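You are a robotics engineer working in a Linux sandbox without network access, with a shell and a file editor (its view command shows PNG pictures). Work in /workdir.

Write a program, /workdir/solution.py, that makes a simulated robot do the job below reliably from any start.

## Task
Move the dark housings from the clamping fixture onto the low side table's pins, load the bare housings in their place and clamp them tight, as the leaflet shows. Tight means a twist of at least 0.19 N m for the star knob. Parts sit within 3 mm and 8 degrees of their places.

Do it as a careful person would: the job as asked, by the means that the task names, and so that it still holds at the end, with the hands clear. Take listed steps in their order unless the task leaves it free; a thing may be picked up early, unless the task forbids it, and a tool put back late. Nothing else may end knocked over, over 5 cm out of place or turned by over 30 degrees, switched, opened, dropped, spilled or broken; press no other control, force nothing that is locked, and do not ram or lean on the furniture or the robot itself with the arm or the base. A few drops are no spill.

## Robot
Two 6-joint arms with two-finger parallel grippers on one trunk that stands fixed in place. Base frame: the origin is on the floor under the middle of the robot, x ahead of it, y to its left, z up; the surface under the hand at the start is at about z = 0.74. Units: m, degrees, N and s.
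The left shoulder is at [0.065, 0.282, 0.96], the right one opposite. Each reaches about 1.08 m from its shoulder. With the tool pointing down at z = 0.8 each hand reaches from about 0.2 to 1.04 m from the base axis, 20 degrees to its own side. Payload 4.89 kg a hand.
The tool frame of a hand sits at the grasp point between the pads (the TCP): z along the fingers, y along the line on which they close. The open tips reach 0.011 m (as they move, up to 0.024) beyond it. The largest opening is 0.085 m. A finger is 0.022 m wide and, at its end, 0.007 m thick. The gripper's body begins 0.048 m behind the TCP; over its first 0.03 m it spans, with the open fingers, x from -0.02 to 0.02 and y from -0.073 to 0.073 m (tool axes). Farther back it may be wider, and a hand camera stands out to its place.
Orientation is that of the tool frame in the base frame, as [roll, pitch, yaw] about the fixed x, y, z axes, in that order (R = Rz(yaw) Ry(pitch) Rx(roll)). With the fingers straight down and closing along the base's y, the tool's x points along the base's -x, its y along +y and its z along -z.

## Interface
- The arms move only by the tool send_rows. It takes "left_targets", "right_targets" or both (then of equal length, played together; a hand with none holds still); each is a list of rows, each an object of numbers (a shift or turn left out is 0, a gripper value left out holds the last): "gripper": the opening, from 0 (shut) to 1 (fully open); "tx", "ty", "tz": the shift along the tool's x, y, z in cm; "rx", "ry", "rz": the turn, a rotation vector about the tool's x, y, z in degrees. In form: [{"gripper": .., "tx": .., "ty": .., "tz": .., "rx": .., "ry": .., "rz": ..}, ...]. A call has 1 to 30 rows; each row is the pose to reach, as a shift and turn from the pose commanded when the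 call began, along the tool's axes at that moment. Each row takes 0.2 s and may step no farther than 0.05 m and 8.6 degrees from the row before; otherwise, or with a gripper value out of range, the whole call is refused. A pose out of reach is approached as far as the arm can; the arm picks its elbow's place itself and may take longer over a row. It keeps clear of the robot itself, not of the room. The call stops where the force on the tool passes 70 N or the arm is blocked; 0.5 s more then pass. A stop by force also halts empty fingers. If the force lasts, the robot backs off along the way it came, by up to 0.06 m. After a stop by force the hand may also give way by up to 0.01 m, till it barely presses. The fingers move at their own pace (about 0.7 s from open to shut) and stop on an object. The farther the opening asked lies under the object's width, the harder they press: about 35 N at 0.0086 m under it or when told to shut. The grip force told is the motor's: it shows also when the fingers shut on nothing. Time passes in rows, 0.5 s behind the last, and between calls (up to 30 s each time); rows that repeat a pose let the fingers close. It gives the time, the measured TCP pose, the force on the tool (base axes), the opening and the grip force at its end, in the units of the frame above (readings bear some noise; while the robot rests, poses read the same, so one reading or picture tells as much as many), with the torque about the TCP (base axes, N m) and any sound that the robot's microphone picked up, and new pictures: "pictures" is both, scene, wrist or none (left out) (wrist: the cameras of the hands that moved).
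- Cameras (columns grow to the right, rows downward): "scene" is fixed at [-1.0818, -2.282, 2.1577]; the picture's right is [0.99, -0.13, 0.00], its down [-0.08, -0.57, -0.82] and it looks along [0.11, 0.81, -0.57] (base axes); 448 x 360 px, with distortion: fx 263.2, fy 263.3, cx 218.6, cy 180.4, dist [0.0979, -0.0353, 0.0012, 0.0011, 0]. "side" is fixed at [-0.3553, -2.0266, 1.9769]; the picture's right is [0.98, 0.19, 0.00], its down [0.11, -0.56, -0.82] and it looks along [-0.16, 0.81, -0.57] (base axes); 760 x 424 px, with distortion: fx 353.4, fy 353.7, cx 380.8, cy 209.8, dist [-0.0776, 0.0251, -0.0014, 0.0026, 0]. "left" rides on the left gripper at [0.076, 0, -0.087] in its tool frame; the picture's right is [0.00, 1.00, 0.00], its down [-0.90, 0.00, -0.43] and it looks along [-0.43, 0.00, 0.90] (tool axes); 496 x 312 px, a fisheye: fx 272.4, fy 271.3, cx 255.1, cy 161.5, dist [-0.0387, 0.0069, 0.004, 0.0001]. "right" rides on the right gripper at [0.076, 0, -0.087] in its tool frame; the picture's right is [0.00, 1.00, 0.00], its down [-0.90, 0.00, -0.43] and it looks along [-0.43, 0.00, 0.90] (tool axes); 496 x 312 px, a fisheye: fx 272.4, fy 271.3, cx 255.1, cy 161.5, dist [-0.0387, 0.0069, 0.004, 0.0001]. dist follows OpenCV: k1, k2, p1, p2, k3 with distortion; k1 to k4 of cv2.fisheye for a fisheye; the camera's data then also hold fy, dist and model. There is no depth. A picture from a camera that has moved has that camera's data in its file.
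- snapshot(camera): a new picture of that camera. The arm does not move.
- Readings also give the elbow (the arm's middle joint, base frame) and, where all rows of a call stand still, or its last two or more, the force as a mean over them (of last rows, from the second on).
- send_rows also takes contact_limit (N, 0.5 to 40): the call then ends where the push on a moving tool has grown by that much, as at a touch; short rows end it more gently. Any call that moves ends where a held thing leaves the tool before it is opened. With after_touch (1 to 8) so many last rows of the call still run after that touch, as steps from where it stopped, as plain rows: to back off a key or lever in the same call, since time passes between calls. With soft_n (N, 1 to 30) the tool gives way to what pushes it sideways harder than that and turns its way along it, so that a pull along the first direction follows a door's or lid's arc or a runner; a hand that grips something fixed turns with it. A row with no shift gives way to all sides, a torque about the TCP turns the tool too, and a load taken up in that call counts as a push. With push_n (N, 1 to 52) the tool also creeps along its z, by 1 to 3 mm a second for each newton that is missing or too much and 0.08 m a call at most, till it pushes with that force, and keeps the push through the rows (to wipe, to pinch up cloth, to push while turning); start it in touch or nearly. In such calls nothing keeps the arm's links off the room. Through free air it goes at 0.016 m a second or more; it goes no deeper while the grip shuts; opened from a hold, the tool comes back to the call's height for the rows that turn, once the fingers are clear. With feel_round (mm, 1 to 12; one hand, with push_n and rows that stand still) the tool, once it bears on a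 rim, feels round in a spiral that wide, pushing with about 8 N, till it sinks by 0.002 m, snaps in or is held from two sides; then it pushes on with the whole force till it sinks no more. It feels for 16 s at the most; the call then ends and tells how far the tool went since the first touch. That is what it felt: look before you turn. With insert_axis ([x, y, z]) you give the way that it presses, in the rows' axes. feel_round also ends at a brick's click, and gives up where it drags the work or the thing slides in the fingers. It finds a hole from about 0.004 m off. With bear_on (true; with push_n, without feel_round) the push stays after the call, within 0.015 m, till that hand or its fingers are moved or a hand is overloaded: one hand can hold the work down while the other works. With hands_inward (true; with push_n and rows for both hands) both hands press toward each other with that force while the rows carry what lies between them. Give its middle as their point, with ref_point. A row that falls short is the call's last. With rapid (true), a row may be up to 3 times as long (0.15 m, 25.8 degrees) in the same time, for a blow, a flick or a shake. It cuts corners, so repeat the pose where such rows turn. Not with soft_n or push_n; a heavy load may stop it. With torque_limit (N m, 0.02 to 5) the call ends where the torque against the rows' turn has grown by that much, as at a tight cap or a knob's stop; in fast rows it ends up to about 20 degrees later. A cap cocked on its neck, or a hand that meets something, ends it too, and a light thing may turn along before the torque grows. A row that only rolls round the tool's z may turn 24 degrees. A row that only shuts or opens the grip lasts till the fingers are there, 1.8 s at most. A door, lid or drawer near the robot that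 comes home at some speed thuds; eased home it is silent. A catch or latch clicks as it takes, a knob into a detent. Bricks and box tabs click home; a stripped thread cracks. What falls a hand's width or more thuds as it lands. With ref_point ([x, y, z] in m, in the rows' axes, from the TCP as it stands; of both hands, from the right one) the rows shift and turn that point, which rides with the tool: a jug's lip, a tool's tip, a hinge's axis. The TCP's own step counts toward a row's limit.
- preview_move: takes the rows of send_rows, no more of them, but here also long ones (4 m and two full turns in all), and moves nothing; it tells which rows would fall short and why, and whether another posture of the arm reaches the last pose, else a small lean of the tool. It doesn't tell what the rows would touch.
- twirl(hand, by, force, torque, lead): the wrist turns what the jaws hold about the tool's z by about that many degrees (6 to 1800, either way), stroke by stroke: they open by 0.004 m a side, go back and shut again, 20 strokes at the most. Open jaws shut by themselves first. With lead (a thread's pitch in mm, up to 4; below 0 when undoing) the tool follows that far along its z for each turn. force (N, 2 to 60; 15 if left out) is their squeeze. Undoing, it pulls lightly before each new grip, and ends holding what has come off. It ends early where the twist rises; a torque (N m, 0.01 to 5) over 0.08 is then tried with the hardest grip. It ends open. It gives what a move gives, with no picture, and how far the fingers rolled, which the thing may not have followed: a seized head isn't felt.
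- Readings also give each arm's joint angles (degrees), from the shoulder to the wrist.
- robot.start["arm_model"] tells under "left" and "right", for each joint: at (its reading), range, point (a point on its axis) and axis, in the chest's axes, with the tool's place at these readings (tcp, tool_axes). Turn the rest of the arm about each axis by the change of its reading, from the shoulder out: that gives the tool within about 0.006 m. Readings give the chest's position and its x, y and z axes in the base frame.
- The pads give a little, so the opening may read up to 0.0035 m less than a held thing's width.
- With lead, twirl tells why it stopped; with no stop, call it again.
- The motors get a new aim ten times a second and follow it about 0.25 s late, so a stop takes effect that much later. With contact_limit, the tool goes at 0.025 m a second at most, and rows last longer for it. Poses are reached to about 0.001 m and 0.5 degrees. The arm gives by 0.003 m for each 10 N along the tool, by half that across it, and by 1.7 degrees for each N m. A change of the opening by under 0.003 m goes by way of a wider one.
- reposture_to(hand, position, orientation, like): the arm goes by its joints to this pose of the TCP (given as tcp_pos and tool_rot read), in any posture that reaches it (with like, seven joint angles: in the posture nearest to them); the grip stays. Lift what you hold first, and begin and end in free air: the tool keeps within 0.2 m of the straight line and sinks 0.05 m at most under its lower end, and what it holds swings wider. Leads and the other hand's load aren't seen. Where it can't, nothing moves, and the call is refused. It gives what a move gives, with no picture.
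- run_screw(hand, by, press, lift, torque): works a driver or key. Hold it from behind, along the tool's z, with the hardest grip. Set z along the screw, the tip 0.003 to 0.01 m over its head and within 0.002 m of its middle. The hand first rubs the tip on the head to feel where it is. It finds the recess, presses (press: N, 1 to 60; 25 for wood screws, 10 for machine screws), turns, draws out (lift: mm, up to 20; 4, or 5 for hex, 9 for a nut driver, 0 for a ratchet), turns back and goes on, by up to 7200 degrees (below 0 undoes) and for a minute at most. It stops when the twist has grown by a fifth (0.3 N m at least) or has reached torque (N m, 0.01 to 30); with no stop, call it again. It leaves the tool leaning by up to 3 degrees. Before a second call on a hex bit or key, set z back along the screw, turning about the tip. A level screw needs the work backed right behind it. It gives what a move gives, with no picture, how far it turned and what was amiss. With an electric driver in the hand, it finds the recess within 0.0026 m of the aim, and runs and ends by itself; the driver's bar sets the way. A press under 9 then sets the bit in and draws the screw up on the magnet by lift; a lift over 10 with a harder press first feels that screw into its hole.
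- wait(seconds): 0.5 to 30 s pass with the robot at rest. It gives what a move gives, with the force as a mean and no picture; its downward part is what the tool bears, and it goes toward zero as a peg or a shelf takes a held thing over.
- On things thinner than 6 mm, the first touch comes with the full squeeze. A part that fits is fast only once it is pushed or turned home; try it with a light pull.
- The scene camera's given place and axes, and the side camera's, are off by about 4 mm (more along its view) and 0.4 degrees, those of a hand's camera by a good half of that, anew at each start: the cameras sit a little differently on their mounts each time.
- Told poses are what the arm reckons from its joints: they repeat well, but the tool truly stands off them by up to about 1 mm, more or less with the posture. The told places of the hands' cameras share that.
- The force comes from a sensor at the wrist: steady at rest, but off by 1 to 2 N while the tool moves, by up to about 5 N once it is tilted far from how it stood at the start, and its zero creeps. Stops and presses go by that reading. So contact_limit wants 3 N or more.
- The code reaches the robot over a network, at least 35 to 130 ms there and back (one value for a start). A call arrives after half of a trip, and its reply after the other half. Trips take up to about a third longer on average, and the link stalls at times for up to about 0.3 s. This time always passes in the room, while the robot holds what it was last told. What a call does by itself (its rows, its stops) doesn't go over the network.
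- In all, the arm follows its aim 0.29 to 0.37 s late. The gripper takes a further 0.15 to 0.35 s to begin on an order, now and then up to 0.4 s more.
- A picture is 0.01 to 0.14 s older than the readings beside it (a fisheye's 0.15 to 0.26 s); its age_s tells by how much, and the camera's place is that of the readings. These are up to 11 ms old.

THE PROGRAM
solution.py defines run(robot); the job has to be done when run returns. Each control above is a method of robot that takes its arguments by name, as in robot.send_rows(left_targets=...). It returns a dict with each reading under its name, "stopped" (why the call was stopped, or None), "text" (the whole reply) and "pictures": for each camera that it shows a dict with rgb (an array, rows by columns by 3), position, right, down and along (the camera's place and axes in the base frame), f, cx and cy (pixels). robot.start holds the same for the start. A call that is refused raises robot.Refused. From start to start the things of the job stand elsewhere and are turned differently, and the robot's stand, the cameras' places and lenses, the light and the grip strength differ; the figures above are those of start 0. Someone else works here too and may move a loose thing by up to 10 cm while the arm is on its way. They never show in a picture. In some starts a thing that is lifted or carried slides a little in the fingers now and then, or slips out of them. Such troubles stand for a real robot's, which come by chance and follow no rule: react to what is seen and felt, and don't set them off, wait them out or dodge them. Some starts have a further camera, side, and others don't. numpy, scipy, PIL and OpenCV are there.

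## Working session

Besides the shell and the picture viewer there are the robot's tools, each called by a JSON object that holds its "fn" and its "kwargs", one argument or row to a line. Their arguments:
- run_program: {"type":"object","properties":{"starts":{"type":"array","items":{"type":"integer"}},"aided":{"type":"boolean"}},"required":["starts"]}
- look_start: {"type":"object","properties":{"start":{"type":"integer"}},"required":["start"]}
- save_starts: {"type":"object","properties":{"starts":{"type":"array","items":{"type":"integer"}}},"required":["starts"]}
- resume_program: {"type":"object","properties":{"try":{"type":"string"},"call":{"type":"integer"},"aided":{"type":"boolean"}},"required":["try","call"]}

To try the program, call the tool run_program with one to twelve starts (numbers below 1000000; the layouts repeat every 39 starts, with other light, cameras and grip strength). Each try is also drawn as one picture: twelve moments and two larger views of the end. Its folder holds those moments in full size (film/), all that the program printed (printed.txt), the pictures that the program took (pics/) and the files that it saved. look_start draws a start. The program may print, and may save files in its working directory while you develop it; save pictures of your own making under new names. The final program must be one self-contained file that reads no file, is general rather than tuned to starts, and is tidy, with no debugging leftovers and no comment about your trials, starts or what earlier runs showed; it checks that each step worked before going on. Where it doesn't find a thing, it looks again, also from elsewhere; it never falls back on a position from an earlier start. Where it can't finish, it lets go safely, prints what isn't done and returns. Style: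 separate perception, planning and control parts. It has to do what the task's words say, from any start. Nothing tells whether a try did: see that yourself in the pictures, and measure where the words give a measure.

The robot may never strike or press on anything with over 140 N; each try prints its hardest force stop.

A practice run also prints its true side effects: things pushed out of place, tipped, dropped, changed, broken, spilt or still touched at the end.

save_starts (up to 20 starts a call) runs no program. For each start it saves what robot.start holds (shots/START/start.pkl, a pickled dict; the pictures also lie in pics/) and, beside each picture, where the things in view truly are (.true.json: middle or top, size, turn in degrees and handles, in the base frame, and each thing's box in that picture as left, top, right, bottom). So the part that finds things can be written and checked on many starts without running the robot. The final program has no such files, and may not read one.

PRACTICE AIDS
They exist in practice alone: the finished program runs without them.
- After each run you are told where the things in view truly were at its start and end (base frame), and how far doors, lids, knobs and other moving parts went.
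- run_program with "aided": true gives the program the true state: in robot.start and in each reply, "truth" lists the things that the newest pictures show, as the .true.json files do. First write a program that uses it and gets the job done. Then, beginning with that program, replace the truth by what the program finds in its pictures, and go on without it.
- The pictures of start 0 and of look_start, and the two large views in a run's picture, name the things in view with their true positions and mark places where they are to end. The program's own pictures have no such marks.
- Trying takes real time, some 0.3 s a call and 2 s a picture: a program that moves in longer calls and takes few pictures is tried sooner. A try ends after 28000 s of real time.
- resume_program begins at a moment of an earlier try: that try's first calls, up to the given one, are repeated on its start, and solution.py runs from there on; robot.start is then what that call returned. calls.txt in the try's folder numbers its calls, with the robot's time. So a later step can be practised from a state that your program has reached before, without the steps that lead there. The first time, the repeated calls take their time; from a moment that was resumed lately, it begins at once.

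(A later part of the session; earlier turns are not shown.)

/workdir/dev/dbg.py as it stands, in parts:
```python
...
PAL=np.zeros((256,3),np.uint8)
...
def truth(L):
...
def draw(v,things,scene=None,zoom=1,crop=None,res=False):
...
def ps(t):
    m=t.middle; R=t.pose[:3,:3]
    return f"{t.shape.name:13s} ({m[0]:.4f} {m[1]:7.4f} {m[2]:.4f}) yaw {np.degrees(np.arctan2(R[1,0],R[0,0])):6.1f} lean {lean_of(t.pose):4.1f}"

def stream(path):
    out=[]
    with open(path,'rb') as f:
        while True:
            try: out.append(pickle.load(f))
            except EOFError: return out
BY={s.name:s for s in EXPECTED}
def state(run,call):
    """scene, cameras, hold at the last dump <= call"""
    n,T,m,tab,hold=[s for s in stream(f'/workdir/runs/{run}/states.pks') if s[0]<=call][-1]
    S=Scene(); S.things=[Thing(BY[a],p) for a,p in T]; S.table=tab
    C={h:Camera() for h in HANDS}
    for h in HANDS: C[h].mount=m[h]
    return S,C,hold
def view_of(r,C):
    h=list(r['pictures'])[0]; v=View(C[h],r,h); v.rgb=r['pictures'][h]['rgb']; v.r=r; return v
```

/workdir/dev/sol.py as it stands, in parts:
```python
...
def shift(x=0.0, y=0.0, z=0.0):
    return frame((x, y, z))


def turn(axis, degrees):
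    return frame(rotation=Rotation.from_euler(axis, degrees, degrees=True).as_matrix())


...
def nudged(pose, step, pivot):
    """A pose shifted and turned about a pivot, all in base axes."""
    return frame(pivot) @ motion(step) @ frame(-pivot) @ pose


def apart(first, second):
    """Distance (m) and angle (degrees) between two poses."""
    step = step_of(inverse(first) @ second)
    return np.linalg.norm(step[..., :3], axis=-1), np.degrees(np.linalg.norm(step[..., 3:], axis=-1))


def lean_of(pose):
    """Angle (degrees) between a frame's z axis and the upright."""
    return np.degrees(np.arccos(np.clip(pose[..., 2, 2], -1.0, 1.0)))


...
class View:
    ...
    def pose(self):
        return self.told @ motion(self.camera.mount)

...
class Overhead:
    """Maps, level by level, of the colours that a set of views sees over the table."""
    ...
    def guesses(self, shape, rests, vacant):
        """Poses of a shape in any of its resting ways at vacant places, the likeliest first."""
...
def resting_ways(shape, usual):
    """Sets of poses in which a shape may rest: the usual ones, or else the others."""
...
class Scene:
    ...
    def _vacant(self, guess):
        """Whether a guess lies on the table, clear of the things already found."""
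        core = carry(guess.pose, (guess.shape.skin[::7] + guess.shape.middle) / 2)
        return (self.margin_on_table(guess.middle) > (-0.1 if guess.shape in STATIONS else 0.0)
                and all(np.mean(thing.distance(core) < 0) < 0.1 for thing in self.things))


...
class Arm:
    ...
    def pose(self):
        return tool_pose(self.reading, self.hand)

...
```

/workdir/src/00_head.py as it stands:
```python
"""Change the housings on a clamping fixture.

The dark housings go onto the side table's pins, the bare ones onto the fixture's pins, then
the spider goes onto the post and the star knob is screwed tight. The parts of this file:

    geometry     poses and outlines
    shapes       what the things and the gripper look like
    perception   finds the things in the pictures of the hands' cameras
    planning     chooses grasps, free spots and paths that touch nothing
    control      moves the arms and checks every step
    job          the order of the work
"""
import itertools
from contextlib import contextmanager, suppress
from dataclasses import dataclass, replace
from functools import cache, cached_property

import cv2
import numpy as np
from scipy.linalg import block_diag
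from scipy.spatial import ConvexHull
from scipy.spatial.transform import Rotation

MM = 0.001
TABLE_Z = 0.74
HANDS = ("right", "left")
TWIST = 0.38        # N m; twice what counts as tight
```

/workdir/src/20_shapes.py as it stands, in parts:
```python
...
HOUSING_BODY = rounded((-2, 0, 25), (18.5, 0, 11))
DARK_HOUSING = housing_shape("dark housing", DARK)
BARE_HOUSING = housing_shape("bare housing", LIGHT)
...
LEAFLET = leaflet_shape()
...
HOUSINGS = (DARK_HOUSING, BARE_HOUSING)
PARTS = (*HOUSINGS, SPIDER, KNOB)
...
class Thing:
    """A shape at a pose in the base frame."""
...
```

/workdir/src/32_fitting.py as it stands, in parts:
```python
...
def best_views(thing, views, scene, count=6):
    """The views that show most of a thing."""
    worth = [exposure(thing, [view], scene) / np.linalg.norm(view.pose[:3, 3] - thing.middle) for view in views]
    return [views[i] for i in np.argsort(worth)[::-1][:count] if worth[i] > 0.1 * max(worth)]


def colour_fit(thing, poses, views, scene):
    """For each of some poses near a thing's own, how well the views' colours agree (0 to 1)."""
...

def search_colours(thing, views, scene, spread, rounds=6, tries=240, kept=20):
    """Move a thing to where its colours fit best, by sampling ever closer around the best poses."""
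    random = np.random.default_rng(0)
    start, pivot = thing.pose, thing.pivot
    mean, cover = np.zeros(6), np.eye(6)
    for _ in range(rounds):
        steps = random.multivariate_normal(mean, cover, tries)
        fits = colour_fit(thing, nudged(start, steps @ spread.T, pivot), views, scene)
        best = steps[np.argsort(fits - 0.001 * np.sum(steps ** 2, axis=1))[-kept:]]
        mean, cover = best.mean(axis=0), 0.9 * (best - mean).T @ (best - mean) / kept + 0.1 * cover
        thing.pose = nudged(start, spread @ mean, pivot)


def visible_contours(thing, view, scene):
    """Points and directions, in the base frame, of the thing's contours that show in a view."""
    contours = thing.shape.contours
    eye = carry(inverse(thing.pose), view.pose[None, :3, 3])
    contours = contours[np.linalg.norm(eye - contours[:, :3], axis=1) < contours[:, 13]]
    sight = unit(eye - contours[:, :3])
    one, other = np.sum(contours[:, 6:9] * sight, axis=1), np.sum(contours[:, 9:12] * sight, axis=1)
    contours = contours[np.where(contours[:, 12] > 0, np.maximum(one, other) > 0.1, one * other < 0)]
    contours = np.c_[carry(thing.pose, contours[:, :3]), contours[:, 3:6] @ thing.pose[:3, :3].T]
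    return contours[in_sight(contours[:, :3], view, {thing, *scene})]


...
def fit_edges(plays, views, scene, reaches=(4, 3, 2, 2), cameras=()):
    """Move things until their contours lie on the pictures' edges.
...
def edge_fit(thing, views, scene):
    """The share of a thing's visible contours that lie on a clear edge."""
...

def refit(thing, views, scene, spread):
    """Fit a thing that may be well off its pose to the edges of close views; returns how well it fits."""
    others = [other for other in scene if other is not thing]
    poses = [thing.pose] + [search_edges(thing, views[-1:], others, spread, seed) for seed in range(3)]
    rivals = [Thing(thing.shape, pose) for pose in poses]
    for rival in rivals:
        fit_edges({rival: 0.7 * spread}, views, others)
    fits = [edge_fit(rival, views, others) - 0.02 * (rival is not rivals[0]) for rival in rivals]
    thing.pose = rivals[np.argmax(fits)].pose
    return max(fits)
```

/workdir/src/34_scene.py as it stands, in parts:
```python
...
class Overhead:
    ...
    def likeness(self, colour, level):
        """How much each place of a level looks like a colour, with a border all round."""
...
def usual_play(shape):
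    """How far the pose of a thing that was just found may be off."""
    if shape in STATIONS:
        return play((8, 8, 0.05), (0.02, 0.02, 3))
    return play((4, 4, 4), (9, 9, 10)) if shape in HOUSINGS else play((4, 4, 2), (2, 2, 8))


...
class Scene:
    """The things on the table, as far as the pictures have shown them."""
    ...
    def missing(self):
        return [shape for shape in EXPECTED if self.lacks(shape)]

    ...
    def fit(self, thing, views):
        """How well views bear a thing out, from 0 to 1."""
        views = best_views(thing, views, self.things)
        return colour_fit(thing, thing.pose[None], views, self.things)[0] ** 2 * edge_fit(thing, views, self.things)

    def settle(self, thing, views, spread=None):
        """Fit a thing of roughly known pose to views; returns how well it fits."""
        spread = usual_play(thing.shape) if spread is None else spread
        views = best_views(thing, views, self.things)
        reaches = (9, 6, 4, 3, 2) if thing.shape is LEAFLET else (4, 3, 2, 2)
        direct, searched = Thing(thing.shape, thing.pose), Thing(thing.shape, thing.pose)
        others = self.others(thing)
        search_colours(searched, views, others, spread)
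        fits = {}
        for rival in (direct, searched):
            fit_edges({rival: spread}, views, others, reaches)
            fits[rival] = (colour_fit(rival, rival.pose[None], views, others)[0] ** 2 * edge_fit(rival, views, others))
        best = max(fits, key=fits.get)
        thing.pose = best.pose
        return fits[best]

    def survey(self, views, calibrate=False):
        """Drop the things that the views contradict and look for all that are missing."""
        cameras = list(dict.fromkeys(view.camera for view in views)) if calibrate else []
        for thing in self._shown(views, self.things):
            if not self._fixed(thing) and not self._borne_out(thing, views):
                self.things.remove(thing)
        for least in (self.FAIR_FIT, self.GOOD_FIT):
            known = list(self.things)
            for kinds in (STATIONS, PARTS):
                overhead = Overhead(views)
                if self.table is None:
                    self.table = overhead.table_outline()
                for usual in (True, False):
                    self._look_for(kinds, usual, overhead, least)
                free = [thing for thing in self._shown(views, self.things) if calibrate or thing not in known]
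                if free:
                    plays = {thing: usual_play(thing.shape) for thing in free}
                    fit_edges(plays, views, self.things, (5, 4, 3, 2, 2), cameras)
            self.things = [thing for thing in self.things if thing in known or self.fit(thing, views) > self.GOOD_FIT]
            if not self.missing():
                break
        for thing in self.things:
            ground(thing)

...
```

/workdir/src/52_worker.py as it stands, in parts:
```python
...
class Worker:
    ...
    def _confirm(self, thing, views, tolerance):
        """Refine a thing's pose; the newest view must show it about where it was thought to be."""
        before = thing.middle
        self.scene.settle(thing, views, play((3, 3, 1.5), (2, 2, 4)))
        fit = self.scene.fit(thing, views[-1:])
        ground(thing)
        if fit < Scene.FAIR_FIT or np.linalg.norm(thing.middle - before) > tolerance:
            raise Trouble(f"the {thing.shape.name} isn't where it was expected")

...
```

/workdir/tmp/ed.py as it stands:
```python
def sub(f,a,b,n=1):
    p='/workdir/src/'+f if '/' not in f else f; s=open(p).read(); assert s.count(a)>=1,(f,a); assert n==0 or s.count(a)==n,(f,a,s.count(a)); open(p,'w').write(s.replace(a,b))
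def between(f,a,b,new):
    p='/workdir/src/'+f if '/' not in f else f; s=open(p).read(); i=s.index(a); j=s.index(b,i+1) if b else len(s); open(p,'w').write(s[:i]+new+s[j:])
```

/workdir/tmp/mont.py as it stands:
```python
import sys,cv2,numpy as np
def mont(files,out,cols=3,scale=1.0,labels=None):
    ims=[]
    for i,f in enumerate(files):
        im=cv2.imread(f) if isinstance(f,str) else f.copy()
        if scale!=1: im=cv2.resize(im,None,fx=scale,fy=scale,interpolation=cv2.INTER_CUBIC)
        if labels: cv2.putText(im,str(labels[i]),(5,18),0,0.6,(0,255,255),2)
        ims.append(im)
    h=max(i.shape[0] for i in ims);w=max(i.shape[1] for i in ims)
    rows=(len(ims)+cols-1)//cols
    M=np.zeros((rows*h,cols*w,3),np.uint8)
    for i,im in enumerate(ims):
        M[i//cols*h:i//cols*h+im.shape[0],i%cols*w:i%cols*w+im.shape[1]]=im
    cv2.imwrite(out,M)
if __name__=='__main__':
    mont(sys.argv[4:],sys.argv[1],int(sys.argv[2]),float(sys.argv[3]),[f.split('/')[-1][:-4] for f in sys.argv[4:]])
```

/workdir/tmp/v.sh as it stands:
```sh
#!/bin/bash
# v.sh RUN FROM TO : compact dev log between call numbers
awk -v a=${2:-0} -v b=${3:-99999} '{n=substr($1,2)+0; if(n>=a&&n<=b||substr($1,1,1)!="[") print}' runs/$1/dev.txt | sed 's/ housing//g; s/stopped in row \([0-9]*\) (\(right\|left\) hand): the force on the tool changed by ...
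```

View /workdir/tmp/a.png

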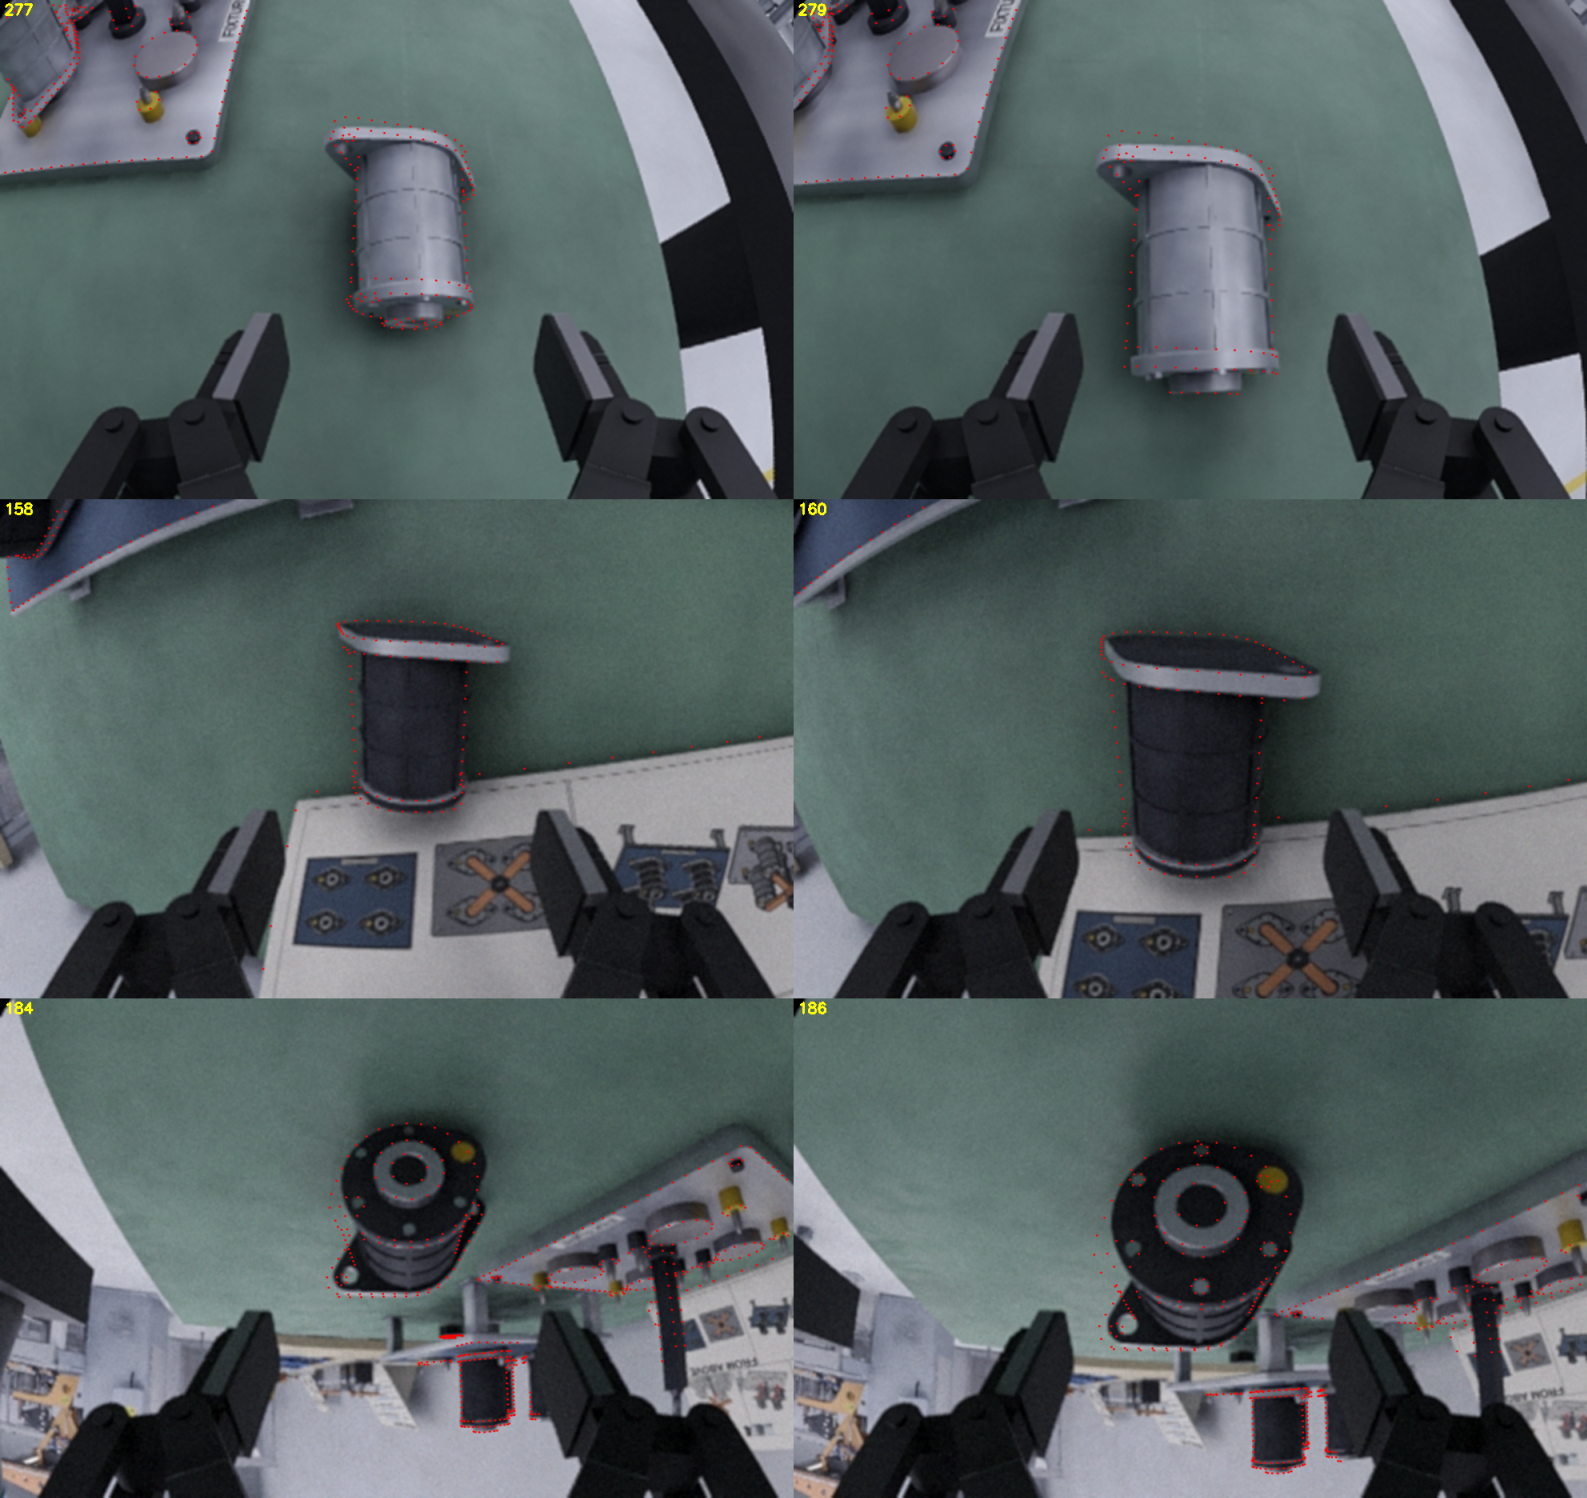

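```bash
cd /workdir; bash tmp/v.sh 019_start2003 100 135 | cut -c1-150; echo ...; bash tmp/v.sh 019_start2003 370 700 | grep -v "grip\|stop r" | cut -c1-150 | head -50; tail -22 runs/019_start2003/printed.txt | cut -c1-200; ls runs/019_start2003
```

```text
[103 235s] confirm dark (0.5459 -0.0901 0.7883) yaw -93.2 lean 16.0 fit 0.64 ERR [-0.1 -0.1 0.3] dyaw -0.2 lean 16.0/16
[105 239s] confirm dark (0.5461 -0.0897 0.7885) yaw -93.2 lean 16.0 fit 0.58 ERR [0.1 0.3 0.5] dyaw -0.2 lean 16.0/16
[111 252s] grip yaw41.8 tilt0.3 at[ 5.8 4.3 53.5] sp22 w 50.4 edge 0.55 ERR [ 0.2 0.6 -0.1] dyaw -0.9 lean 16.5/17
[113 257s] stop stopped in row 11 (right hand): the held thing left the tool; the comm [0.5359, -0.4242, 0.9299] F [-0.2, -0.4, 0.6] T [0.11, -0.05, -
[113 257s] !! _move the right hand didn't get through: stopped in row 11 (right hand): the held thing left the tool; the commanded pose is now the mea
[113 257s] RECOVER
[123 280s] LOOKED [ 0.54 -0.42] missing []
[123 280s] PICK right dark (0.4055 -0.3792 0.7828) yaw -72.6 lean 86.0 yaw-0.0 tilt75.0 at[-2. 0. 53.] sp22
[128 294s] !! _confirm the dark isn't where it was expected
[128 294s] confirm dark (0.4036 -0.3863 0.7839) yaw -69.7 lean 83.9 fit 0.01 ERR [-9.4 -9.3 17.9] dyaw -170.7 lean 83.9/91
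[128 294s] RECOVER
...
[378 851s] LOOKED [ 0.67 -0.15] missing []
[378 851s] PICK left spider (0.6841 0.3163 0.7500) yaw 33.7 lean 0.0 yaw-0.0 tilt0.0 at[-0. 0. 23.5] sp22
[384 865s] confirm spider (0.6831 0.3158 0.7500) yaw 33.6 lean 0.0 fit 0.66 ERR [ 0.1 -0.2 0. ] dyaw -0.4 lean 0.0/0
[386 869s] confirm spider (0.6830 0.3159 0.7500) yaw 33.6 lean 0.0 fit 0.77 ERR [ 0. -0.1 0. ] dyaw -0.4 lean 0.0/0
[397 892s] DROPPED spider from [ 0.678 -0.149 0.935]
[397 892s] !! place dropped
[397 892s] RECOVER
[410 926s] LOOKED [ 0.68 -0.15] missing ['bare', 'spider']
[444 1027s] LOOKED [ 0.5 -0.65] missing []
[444 1027s] SURVEY missing []
[444 1027s] PICK left bare (0.9469 0.3734 0.8512) yaw -0.5 lean 19.6 yaw15.0 tilt15.0 at[-2. -0. 53.] sp22
[449 1041s] !! _confirm the bare isn't where it was expected
[449 1041s] confirm bare (0.9472 0.3734 0.8512) yaw -0.6 lean 19.5 fit 0.00 ERR [222.2 471.4 43.2] dyaw -90.6 lean 19.5/0
[449 1041s] RECOVER
[457 1057s] LOOKED [0.95 0.37] missing ['bare']
[490 1152s] LOOKED [ 0.5 -0.65] missing ['bare']
[499 1178s] LOOKED [ 0.5 -0.25] missing ['spider']
[509 1215s] LOOKED [0.5 0.15] missing []
[509 1215s] SURVEY missing []
[509 1215s] PICK right spider (0.6831 -0.1847 0.8151) yaw 1.2 lean 3.8 yaw90.0 tilt0.0 at[-0. -0. 23.5] sp22
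[515 1232s] !! _confirm the spider isn't where it was expected
[515 1232s] confirm spider (0.6734 -0.1819 0.8153) yaw 7.0 lean 2.7 fit 0.01 ERR [ -1.6 -31.9 -44.7] dyaw 4.0 lean 2.7/0
[515 1232s] RECOVER
[526 1260s] LOOKED [ 0.68 -0.18] missing ['bare', 'spider']
[561 1361s] LOOKED [ 0.5 -0.65] missing ['bare']
[570 1389s] LOOKED [ 0.5 -0.25] missing ['bare', 'spider']
[580 1425s] LOOKED [0.5 0.15] missing ['bare', 'spider']
[591 1459s] LOOKED [ 0.8 -0.65] missing ['bare', 'spider']
[601 1488s] LOOKED [ 0.8 -0.25] missing ['bare', 'spider']
[612 1522s] LOOKED [0.8 0.15] missing ['spider']
[612 1522s] SURVEY missing ['spider']
[612 1522s] PICK right star knob (0.6225 -0.5991 0.7500) yaw 12.2 lean 0.0 yaw90.0 tilt0.0 at[-0. -0. 26.] sp22
[620 1547s] confirm star knob (0.6222 -0.5993 0.7500) yaw 11.1 lean 0.0 fit 0.59 ERR [0.2 0.7 0. ] dyaw -0.9 lean 0.0/0
[622 1551s] confirm star knob (0.6223 -0.5995 0.7500) yaw 10.9 lean 0.0 fit 0.54 ERR [0.3 0.5 0. ] dyaw -1.1 lean 0.0/0
[632 1575s] RELAY [ 0.53 -0.66 0.74] lean 0
[638 1586s] confirm star knob (0.5288 -0.6593 0.7500) yaw -150.7 lean 0.0 fit 0.69 ERR [0.8 0.7 0. ] dyaw 0.3 lean 0.0/0
[638 1586s] RECOVER
[650 1617s] LOOKED [ 0.53 -0.66] missing []
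[650 1617s] PICK right spider (0.7712 0.0165 0.7500) yaw -0.9 lean 0.0 yaw90.0 tilt0.0 at[-0. -0. 23.5] sp22
[655 1633s] !! _confirm the spider isn't where it was expected
[655 1633s] confirm spider (0.7714 0.0163 0.7500) yaw -0.9 lean 0.0 fit 0.00 ERR [ 96.4 166.3 -110. ] dyaw -3.9 lean 0.0/0
[655 1633s] RECOVER
[666 1659s] LOOKED [0.77 0.02] missing ['spider']
[700 1753s] LOOKED [ 0.5 -0.65] missing ['bare']
Trouble: the right hand didn't get through: stopped in row 11 (right hand): the held thing left the tool; the commanded pose is now the measured one.
Trouble: the dark housing isn't where it was expected.
Trouble: dropped.
Trouble: dropped.
Trouble: the bare housing isn't where it was expected.
Trouble: the spider isn't where it was expected.
Trouble: the spider isn't where it was expected.
Trouble: the bare housing isn't where it was expected.
Trouble: the spider isn't where it was expected.
Not done: load the bare housings onto the fixture's pins; put the spider onto the post; put the star knob onto the stud; tighten the star knob.
cpu 304s
calls.txt
dev.txt
film
film.png
log.pks
pics
printed.txt
solution.py
states.pks
```

```bash
cd /workdir; cat >> tmp/ed.py <<'E'
E
python3 - <<'E'
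import sys; sys.path+=['/workdir/tmp']
from ed import *
between('34_scene.py','    def settle(self','    def survey(self','''    def settle(self, thing, views, spread=None):
        """Fit a thing of roughly known pose to views; returns how well it fits."""
        spread = usual_play(thing.shape) if spread is None else spread
        views, others = best_views(thing, views, self.things), self.others(thing)
        reaches = (9, 6, 4, 3, 2) if thing.shape is LEAFLET else (4, 3, 2, 2)

        def snapped(pose):
            rival = Thing(thing.shape, pose)
            fit_edges({rival: spread}, views, others, reaches)
            return likeness(rival, views, others), rival.pose

        starts = thing.pose, search_colours(thing, views, others, spread)
        fit, thing.pose = max(map(snapped, starts), key=itemgetter(0))
        if thing.shape in HOUSINGS:
            reversed_fit, reversed_pose = snapped(thing.pose @ HOUSING_REVERSED)
            if reversed_fit > 1.1 * fit:
                fit, thing.pose = reversed_fit, reversed_pose
        return fit

''')
sub('34_scene.py','''        views = best_views(thing, views, self.things)
        return colour_fit(thing, thing.pose[None], views, self.things)[0] ** 2 * edge_fit(thing, views, self.things)
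''','''        return likeness(thing, best_views(thing, views, self.things), self.things)
''')
between('32_fitting.py','def search_colours','def visible_contours','''def search_colours(thing, views, scene, spread, rounds=6, tries=240, kept=20):
    """The pose near a thing's own at which its colours fit best, by sampling ever closer around good poses."""
    random = np.random.default_rng(0)
    moved, mean, cover = Thing(thing.shape, thing.pose), np.zeros(6), np.eye(6)
    for _ in range(rounds):
        steps = random.multivariate_normal(mean, cover, tries)
        fits = colour_fit(moved, nudged(thing.pose, steps @ spread.T, thing.pivot), views, scene)
        best = steps[np.argsort(fits - 0.001 * np.sum(steps ** 2, axis=1))[-kept:]]
        mean, cover = best.mean(axis=0), 0.9 * (best - mean).T @ (best - mean) / kept + 0.1 * cover
        moved.pose = nudged(thing.pose, spread @ mean, thing.pivot)
    return moved.pose


''')
sub('32_fitting.py','def refit(','''def likeness(thing, views, scene):
    """How well the colours and the edges in some views bear a thing out, from 0 to 1."""
    return colour_fit(thing, thing.pose[None], views, scene)[0] ** 2 * edge_fit(thing, views, scene)


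def refit(''')
sub('20_shapes.py','DARK_HOUSING = housing','HOUSING_REVERSED = shift(x=-4 * MM) @ turn("z", 180)     # all but its nose looks the same after this half turn\nDARK_HOUSING = housing')
sub('00_head.py','from functools import cache, cached_property\n','from functools import cache, cached_property\nfrom operator import itemgetter\n')
sub('52_worker.py','''        before = thing.middle
        self.scene.settle''','''        before = replace(thing)
        self.scene.settle''')
sub('52_worker.py','''        if fit < Scene.FAIR_FIT or np.linalg.norm(thing.middle - before) > tolerance:''','''        moved = np.linalg.norm(thing.middle - before.middle) > tolerance or apart(thing.pose, before.pose)[1] > 30
        if moved or fit < Scene.FAIR_FIT:''')
E
python3 build.py
cat > tmp/t19.py <<'E'
# t19.py RUN call: replay the look-around that ended at this call, verbosely
import sys; sys.path+=['/workdir/dev']
from dbg import *
run=sys.argv[1]; L=stream(f'/workdir/runs/{run}/log.pks'); nv=int(sys.argv[3]) if len(sys.argv)>3 else 3
n=int(sys.argv[2])
S,C,hold=state(run,n-1); V=[]; i=n-1
while len(V)<nv:
    if L[i]['pictures']: V.append(view_of(L[i],C))
    i-=1
T=truth([v.r for v in V])
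for t in S.things:
    if t.shape in PARTS and t.pose[2,3]>.76 and lean_of(t.pose)<3: t.seated=True
def err(t):
    c=[x for x in T if t.shape.name in x['name']]
    if not c: return ''
    x=min(c,key=lambda x:np.linalg.norm(t.middle-x['centre'])); return f"ERR {np.round((t.middle-x['centre'])*1e3)} yaw {x['yaw']} tilt {x['tilt']}"
f=Scene.settle
def g(self,t,views,spread=None):
    r=f(self,t,views,spread); print('  settle',ps(t),f'{r:.2f}',err(t)); return r
Scene.settle=g
t0=time.time(); S.survey(V); print('time',time.time()-t0,'missing',[m.name for m in S.missing()])
for t in S.things: print(ps(t),f'{S.fit(t,V):.2f}',err(t))
mont([draw(v,S.things) for v in V],'/workdir/tmp/a.png',3)
E
python3 tmp/t19.py 019_start2003 410
```

```text
1831 lines
  settle bare housing  (0.7259 -0.0972 0.8080) yaw   89.2 lean  0.5 0.12 ERR [ 1.  1. -0.] yaw 90.0 tilt 0
  settle bare housing  (0.6252 -0.2015 0.8087) yaw  -89.5 lean  0.3 0.13 ERR [0. 0. 1.] yaw -90.0 tilt 0
  settle bare housing  (0.7250 -0.2016 0.8089) yaw  -90.3 lean  1.1 0.10 ERR [-0.  0.  1.] yaw -90.0 tilt 0
  settle bare housing  (0.6255 -0.0973 0.8084) yaw   89.9 lean  0.5 0.12 ERR [0. 1. 0.] yaw 90.0 tilt 0
  settle bare housing  (0.7173 -0.2204 0.8033) yaw  -15.8 lean 21.8 0.09 ERR [ -8. -18.  -5.] yaw -90.0 tilt 0
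  settle bare housing  (0.9469  0.3734 0.8512) yaw   -0.5 lean 19.6 0.31 ERR [222. 471.  43.] yaw 90.0 tilt 0
  settle bare housing  (0.9477  0.3777 0.8501) yaw   -5.2 lean 17.0 0.29 ERR [223. 476.  42.] yaw 90.0 tilt 0
  settle bare housing  (0.9485  0.3823 0.8488) yaw  173.7 lean 19.9 0.28 ERR [224. 480.  41.] yaw 90.0 tilt 0
  settle bare housing  (0.6266 -0.2327 0.8033) yaw  128.1 lean 23.4 0.07 ERR [  2. -31.  -5.] yaw -90.0 tilt 0
  settle bare housing  (0.7211 -0.2250 0.7991) yaw  -25.6 lean 27.7 0.09 ERR [ -4. -23.  -9.] yaw -90.0 tilt 0
  settle bare housing  (0.6900 -0.5800 0.7900) yaw  -81.1 lean 16.0 0.00 ERR [ -35. -378.  -18.] yaw -90.0 tilt 0
  settle bare housing  (0.7132 -0.6213 0.7634) yaw   -9.3 lean 82.7 0.00 ERR [ -12. -419.  -45.] yaw -90.0 tilt 0
  settle bare housing  (0.6785 -0.0529 0.7614) yaw   91.6 lean 88.1 0.11 ERR [-46.  45. -47.] yaw 90.0 tilt 0
  settle bare housing  (0.6057 -0.1474 0.7660) yaw  167.0 lean 88.2 0.06 ERR [-19. -49. -42.] yaw 90.0 tilt 0
  settle bare housing  (0.7038 -0.6227 0.7632) yaw -159.9 lean 94.9 0.00 ERR [ -21. -421.  -45.] yaw -90.0 tilt 0
  settle bare housing  (0.7220 -0.2438 0.7596) yaw -104.5 lean 69.9 0.07 ERR [ -3. -42. -48.] yaw -90.0 tilt 0
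  settle bare housing  (0.6353 -0.4783 0.7736) yaw -166.1 lean 92.6 0.06 ERR [  10. -276.  -34.] yaw -90.0 tilt 0
  settle bare housing  (0.7021 -0.6066 0.7636) yaw -125.3 lean 88.8 0.00 ERR [ -23. -405.  -44.] yaw -90.0 tilt 0
  settle bare housing  (0.6583 -0.0539 0.7575) yaw  -14.0 lean 69.3 0.09 ERR [ 33.  44. -50.] yaw 90.0 tilt 0
  settle bare housing  (0.7135 -0.6407 0.7625) yaw  -13.8 lean 97.6 0.00 ERR [ -12. -439.  -46.] yaw -90.0 tilt 0
  settle bare housing  (0.6303 -0.0562 0.7579) yaw   98.3 lean 89.8 0.13 ERR [  5.  42. -50.] yaw 90.0 tilt 0
  settle bare housing  (0.6675 -0.0514 0.7556) yaw   89.4 lean 87.3 0.14 ERR [ 43.  47. -52.] yaw 90.0 tilt 0
  settle bare housing  (0.7244 -0.2422 0.7547) yaw  -99.7 lean 76.8 0.08 ERR [ -1. -40. -53.] yaw -90.0 tilt 0
  settle bare housing  (0.6751 -0.0551 0.7589) yaw -172.8 lean 67.9 0.12 ERR [-50.  43. -49.] yaw 90.0 tilt 0
  settle bare housing  (0.7036 -0.6246 0.7654) yaw -152.6 lean 97.3 0.00 ERR [ -21. -423.  -43.] yaw -90.0 tilt 0
  settle bare housing  (0.7094 -0.6140 0.7532) yaw -143.8 lean 73.4 0.04 ERR [ -16. -412.  -55.] yaw -90.0 tilt 0
  settle bare housing  (0.6747 -0.0599 0.7653) yaw  -87.0 lean 90.9 0.13 ERR [ 50.  38. -43.] yaw 90.0 tilt 0
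  settle bare housing  (0.6304 -0.2364 0.7603) yaw -107.9 lean 74.4 0.08 ERR [  5. -34. -48.] yaw -90.0 tilt 0
  settle bare housing  (0.7062 -0.6307 0.7622) yaw  169.0 lean 103.8 0.11 ERR [ -19. -429.  -46.] yaw -90.0 tilt 0
  settle bare housing  (0.7173 -0.2204 0.8033) yaw  -15.8 lean 21.8 0.09 ERR [ -8. -18.  -5.] yaw -90.0 tilt 0
  settle bare housing  (0.9506 -0.0587 0.8459) yaw  -95.3 lean  4.7 0.09 ERR [226.  39.  38.] yaw 90.0 tilt 0
  settle bare housing  (0.6194 -0.2259 0.7770) yaw  -22.1 lean 11.2 0.05 ERR [ -6. -24. -31.] yaw -90.0 tilt 0
  settle bare housing  (0.6266 -0.2327 0.8033) yaw  128.1 lean 23.4 0.07 ERR [  2. -31.  -5.] yaw -90.0 tilt 0
  settle bare housing  (0.7211 -0.2250 0.7991) yaw  -25.6 lean 27.7 0.09 ERR [ -4. -23.  -9.] yaw -90.0 tilt 0
  settle bare housing  (0.6900 -0.5800 0.7900) yaw  -81.1 lean 16.0 0.00 ERR [ -35. -378.  -18.] yaw -90.0 tilt 0
  settle bare housing  (0.7132 -0.6213 0.7634) yaw   -9.3 lean 82.7 0.00 ERR [ -12. -419.  -45.] yaw -90.0 tilt 0
  settle bare housing  (0.6785 -0.0529 0.7614) yaw   91.6 lean 88.1 0.11 ERR [-46.  45. -47.] yaw 90.0 tilt 0
  settle bare housing  (0.6057 -0.1474 0.7660) yaw  167.0 lean 88.2 0.06 ERR [-19. -49. -42.] yaw 90.0 tilt 0
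  settle bare housing  (0.7038 -0.6227 0.7632) yaw -159.9 lean 94.9 0.00 ERR [ -21. -421.  -45.] yaw -90.0 tilt 0
  settle bare housing  (0.7220 -0.2438 0.7596) yaw -104.5 lean 69.9 0.07 ERR [ -3. -42. -48.] yaw -90.0 tilt 0
  settle bare housing  (0.6353 -0.4783 0.7736) yaw -166.1 lean 92.6 0.06 ERR [  10. -276.  -34.] yaw -90.0 tilt 0
  settle bare housing  (0.7021 -0.6066 0.7636) yaw -125.3 lean 88.8 0.00 ERR [ -23. -405.  -44.] yaw -90.0 tilt 0
  settle bare housing  (0.6583 -0.0539 0.7575) yaw  -14.0 lean 69.3 0.09 ERR [ 33.  44. -50.] yaw 90.0 tilt 0
  settle bare housing  (0.7135 -0.6407 0.7625) yaw  -13.8 lean 97.6 0.00 ERR [ -12. -439.  -46.] yaw -90.0 tilt 0
  settle bare housing  (0.6303 -0.0562 0.7579) yaw   98.3 lean 89.8 0.13 ERR [  5.  42. -50.] yaw 90.0 tilt 0
  settle bare housing  (0.6675 -0.0514 0.7556) yaw   89.4 lean 87.3 0.14 ERR [ 43.  47. -52.] yaw 90.0 tilt 0
  settle bare housing  (0.7244 -0.2422 0.7547) yaw  -99.7 lean 76.8 0.08 ERR [ -1. -40. -53.] yaw -90.0 tilt 0
  settle bare housing  (0.6751 -0.0551 0.7589) yaw -172.8 lean 67.9 0.12 ERR [-50.  43. -49.] yaw 90.0 tilt 0
  settle bare housing  (0.7036 -0.6246 0.7654) yaw -152.6 lean 97.3 0.00 ERR [ -21. -423.  -43.] yaw -90.0 tilt 0
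  settle bare housing  (0.7094 -0.6140 0.7532) yaw -143.8 lean 73.4 0.04 ERR [ -16. -412.  -55.] yaw -90.0 tilt 0
  settle bare housing  (0.6747 -0.0599 0.7653) yaw  -87.0 lean 90.9 0.13 ERR [ 50.  38. -43.] yaw 90.0 tilt 0
  settle bare housing  (0.6304 -0.2364 0.7603) yaw -107.9 lean 74.4 0.08 ERR [  5. -34. -48.] yaw -90.0 tilt 0
  settle bare housing  (0.7062 -0.6307 0.7622) yaw  169.0 lean 103.8 0.11 ERR [ -19. -429.  -46.] yaw -90.0 tilt 0
time 7.683736324310303 missing ['bare housing', 'spider']
side table    (0.6954 -0.4342 0.7820) yaw    0.0 lean  0.0 0.50 
leaflet       (1.0191 -0.1788 0.8720) yaw   -0.9 lean  0.0 0.47 ERR [ 2.  0. -1.] yaw -91.0 tilt 0
fixture       (0.6748 -0.1493 0.8120) yaw   -0.2 lean  0.0 0.31 
star knob     (0.6225 -0.5991 0.7500) yaw   12.2 lean  0.0 0.28 ERR [0. 1. 0.] yaw 162.0 tilt 0
dark housing  (0.7440 -0.3742 0.8513) yaw  -90.1 lean  0.9 0.37 ERR [1. 1. 0.] yaw -90.0 tilt 0
dark housing  (0.7436 -0.4925 0.8517) yaw  -90.2 lean  1.0 0.53 ERR [1. 0. 1.] yaw -90.0 tilt 0
dark housing  (0.6478 -0.3745 0.8517) yaw  -90.3 lean  0.9 0.39 ERR [1. 1. 1.] yaw -90.0 tilt 0
dark housing  (0.6476 -0.4920 0.8519) yaw  -89.8 lean  0.7 0.46 ERR [1. 1. 1.] yaw -90.0 tilt 0
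bare housing  (0.7257 -0.0977 0.8085) yaw   89.4 lean  0.3 0.11 ERR [1. 0. 0.] yaw 90.0 tilt 0
bare housing  (0.6254 -0.0972 0.8081) yaw   89.7 lean  0.5 0.11 ERR [0. 1. 0.] yaw 90.0 tilt 0
bare housing  (0.9469  0.3734 0.8512) yaw   -0.5 lean 19.6 0.31 ERR [222. 471.  43.] yaw 90.0 tilt 0
```

View /workdir/tmp/a.png

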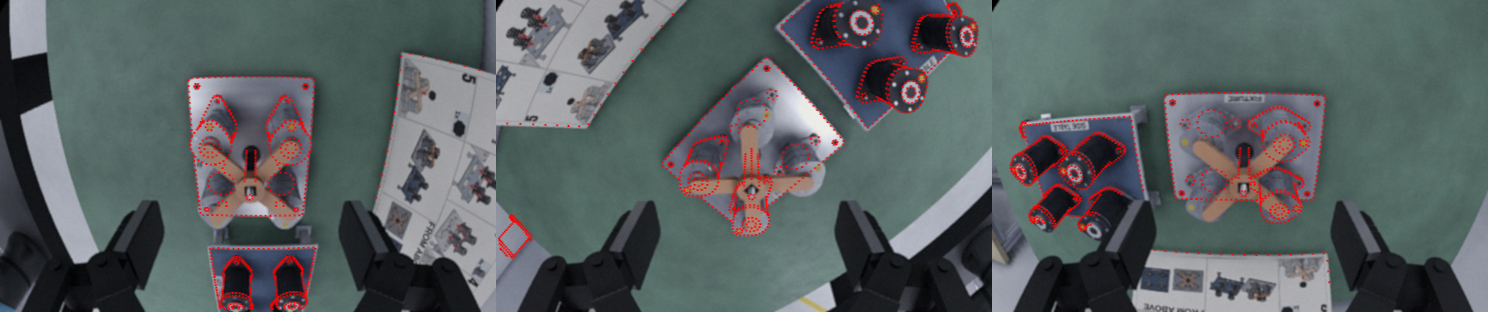

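```bash
cd /workdir; cat > tmp/t20.py <<'E'
import sys; sys.path+=['/workdir/dev']
from dbg import *
run=sys.argv[1]; L=stream(f'/workdir/runs/{run}/log.pks'); n=int(sys.argv[2]); shape=BY[sys.argv[3]]
S,C,hold=state(run,n-1); V=[]; i=n-1
while len(V)<3:
    if L[i]['pictures']: V.append(view_of(L[i],C))
    i-=1
T=truth([v.r for v in V]); print([x for x in T if shape.name in x['name']])
O=Overhead(V)
for usual in (True,False):
  for rests in resting_ways(shape,usual):
    for g in itertools.islice(O.guesses(shape,rests,lambda g:True),4):
        a=ps(g); vac=S._vacant(g); print(usual,a,vac,f'{S.settle(g,V):.2f}',ps(g))
mont([v.rgb[...,::-1] for v in V]+[PAL[v.colours] for v in V],'/workdir/tmp/a.png',3)
E
python3 tmp/t20.py 019_start2003 410 spider
```

```text
[{'name': 'clamp spider', 'centre': [0.675, -0.15, 0.86], 'size': [0.12, 0.12, 0.02], 'yaw': -87.0, 'tilt': 0, 'foot_top_z': [0.85, 0.87]}]
True spider        (0.7200 -0.1500 0.7500) yaw    0.0 lean  0.0 False 0.01 spider        (0.7199 -0.1496 0.7504) yaw   -0.1 lean  0.1
True spider        (0.6750 -0.2000 0.7500) yaw    0.0 lean  0.0 False 0.03 spider        (0.6733 -0.2000 0.7501) yaw   -0.5 lean  0.1
False spider        (0.6750 -0.1550 0.8600) yaw    0.0 lean  0.0 False 0.65 spider        (0.6752 -0.1495 0.8595) yaw    2.4 lean  0.6
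False spider        (0.6750 -0.1500 0.8600) yaw    0.0 lean  0.0 False 0.65 spider        (0.6752 -0.1494 0.8595) yaw    2.4 lean  0.6
False spider        (0.6800 -0.1500 0.8600) yaw    0.0 lean  0.0 False 0.65 spider        (0.6754 -0.1495 0.8595) yaw    2.6 lean  0.5
```

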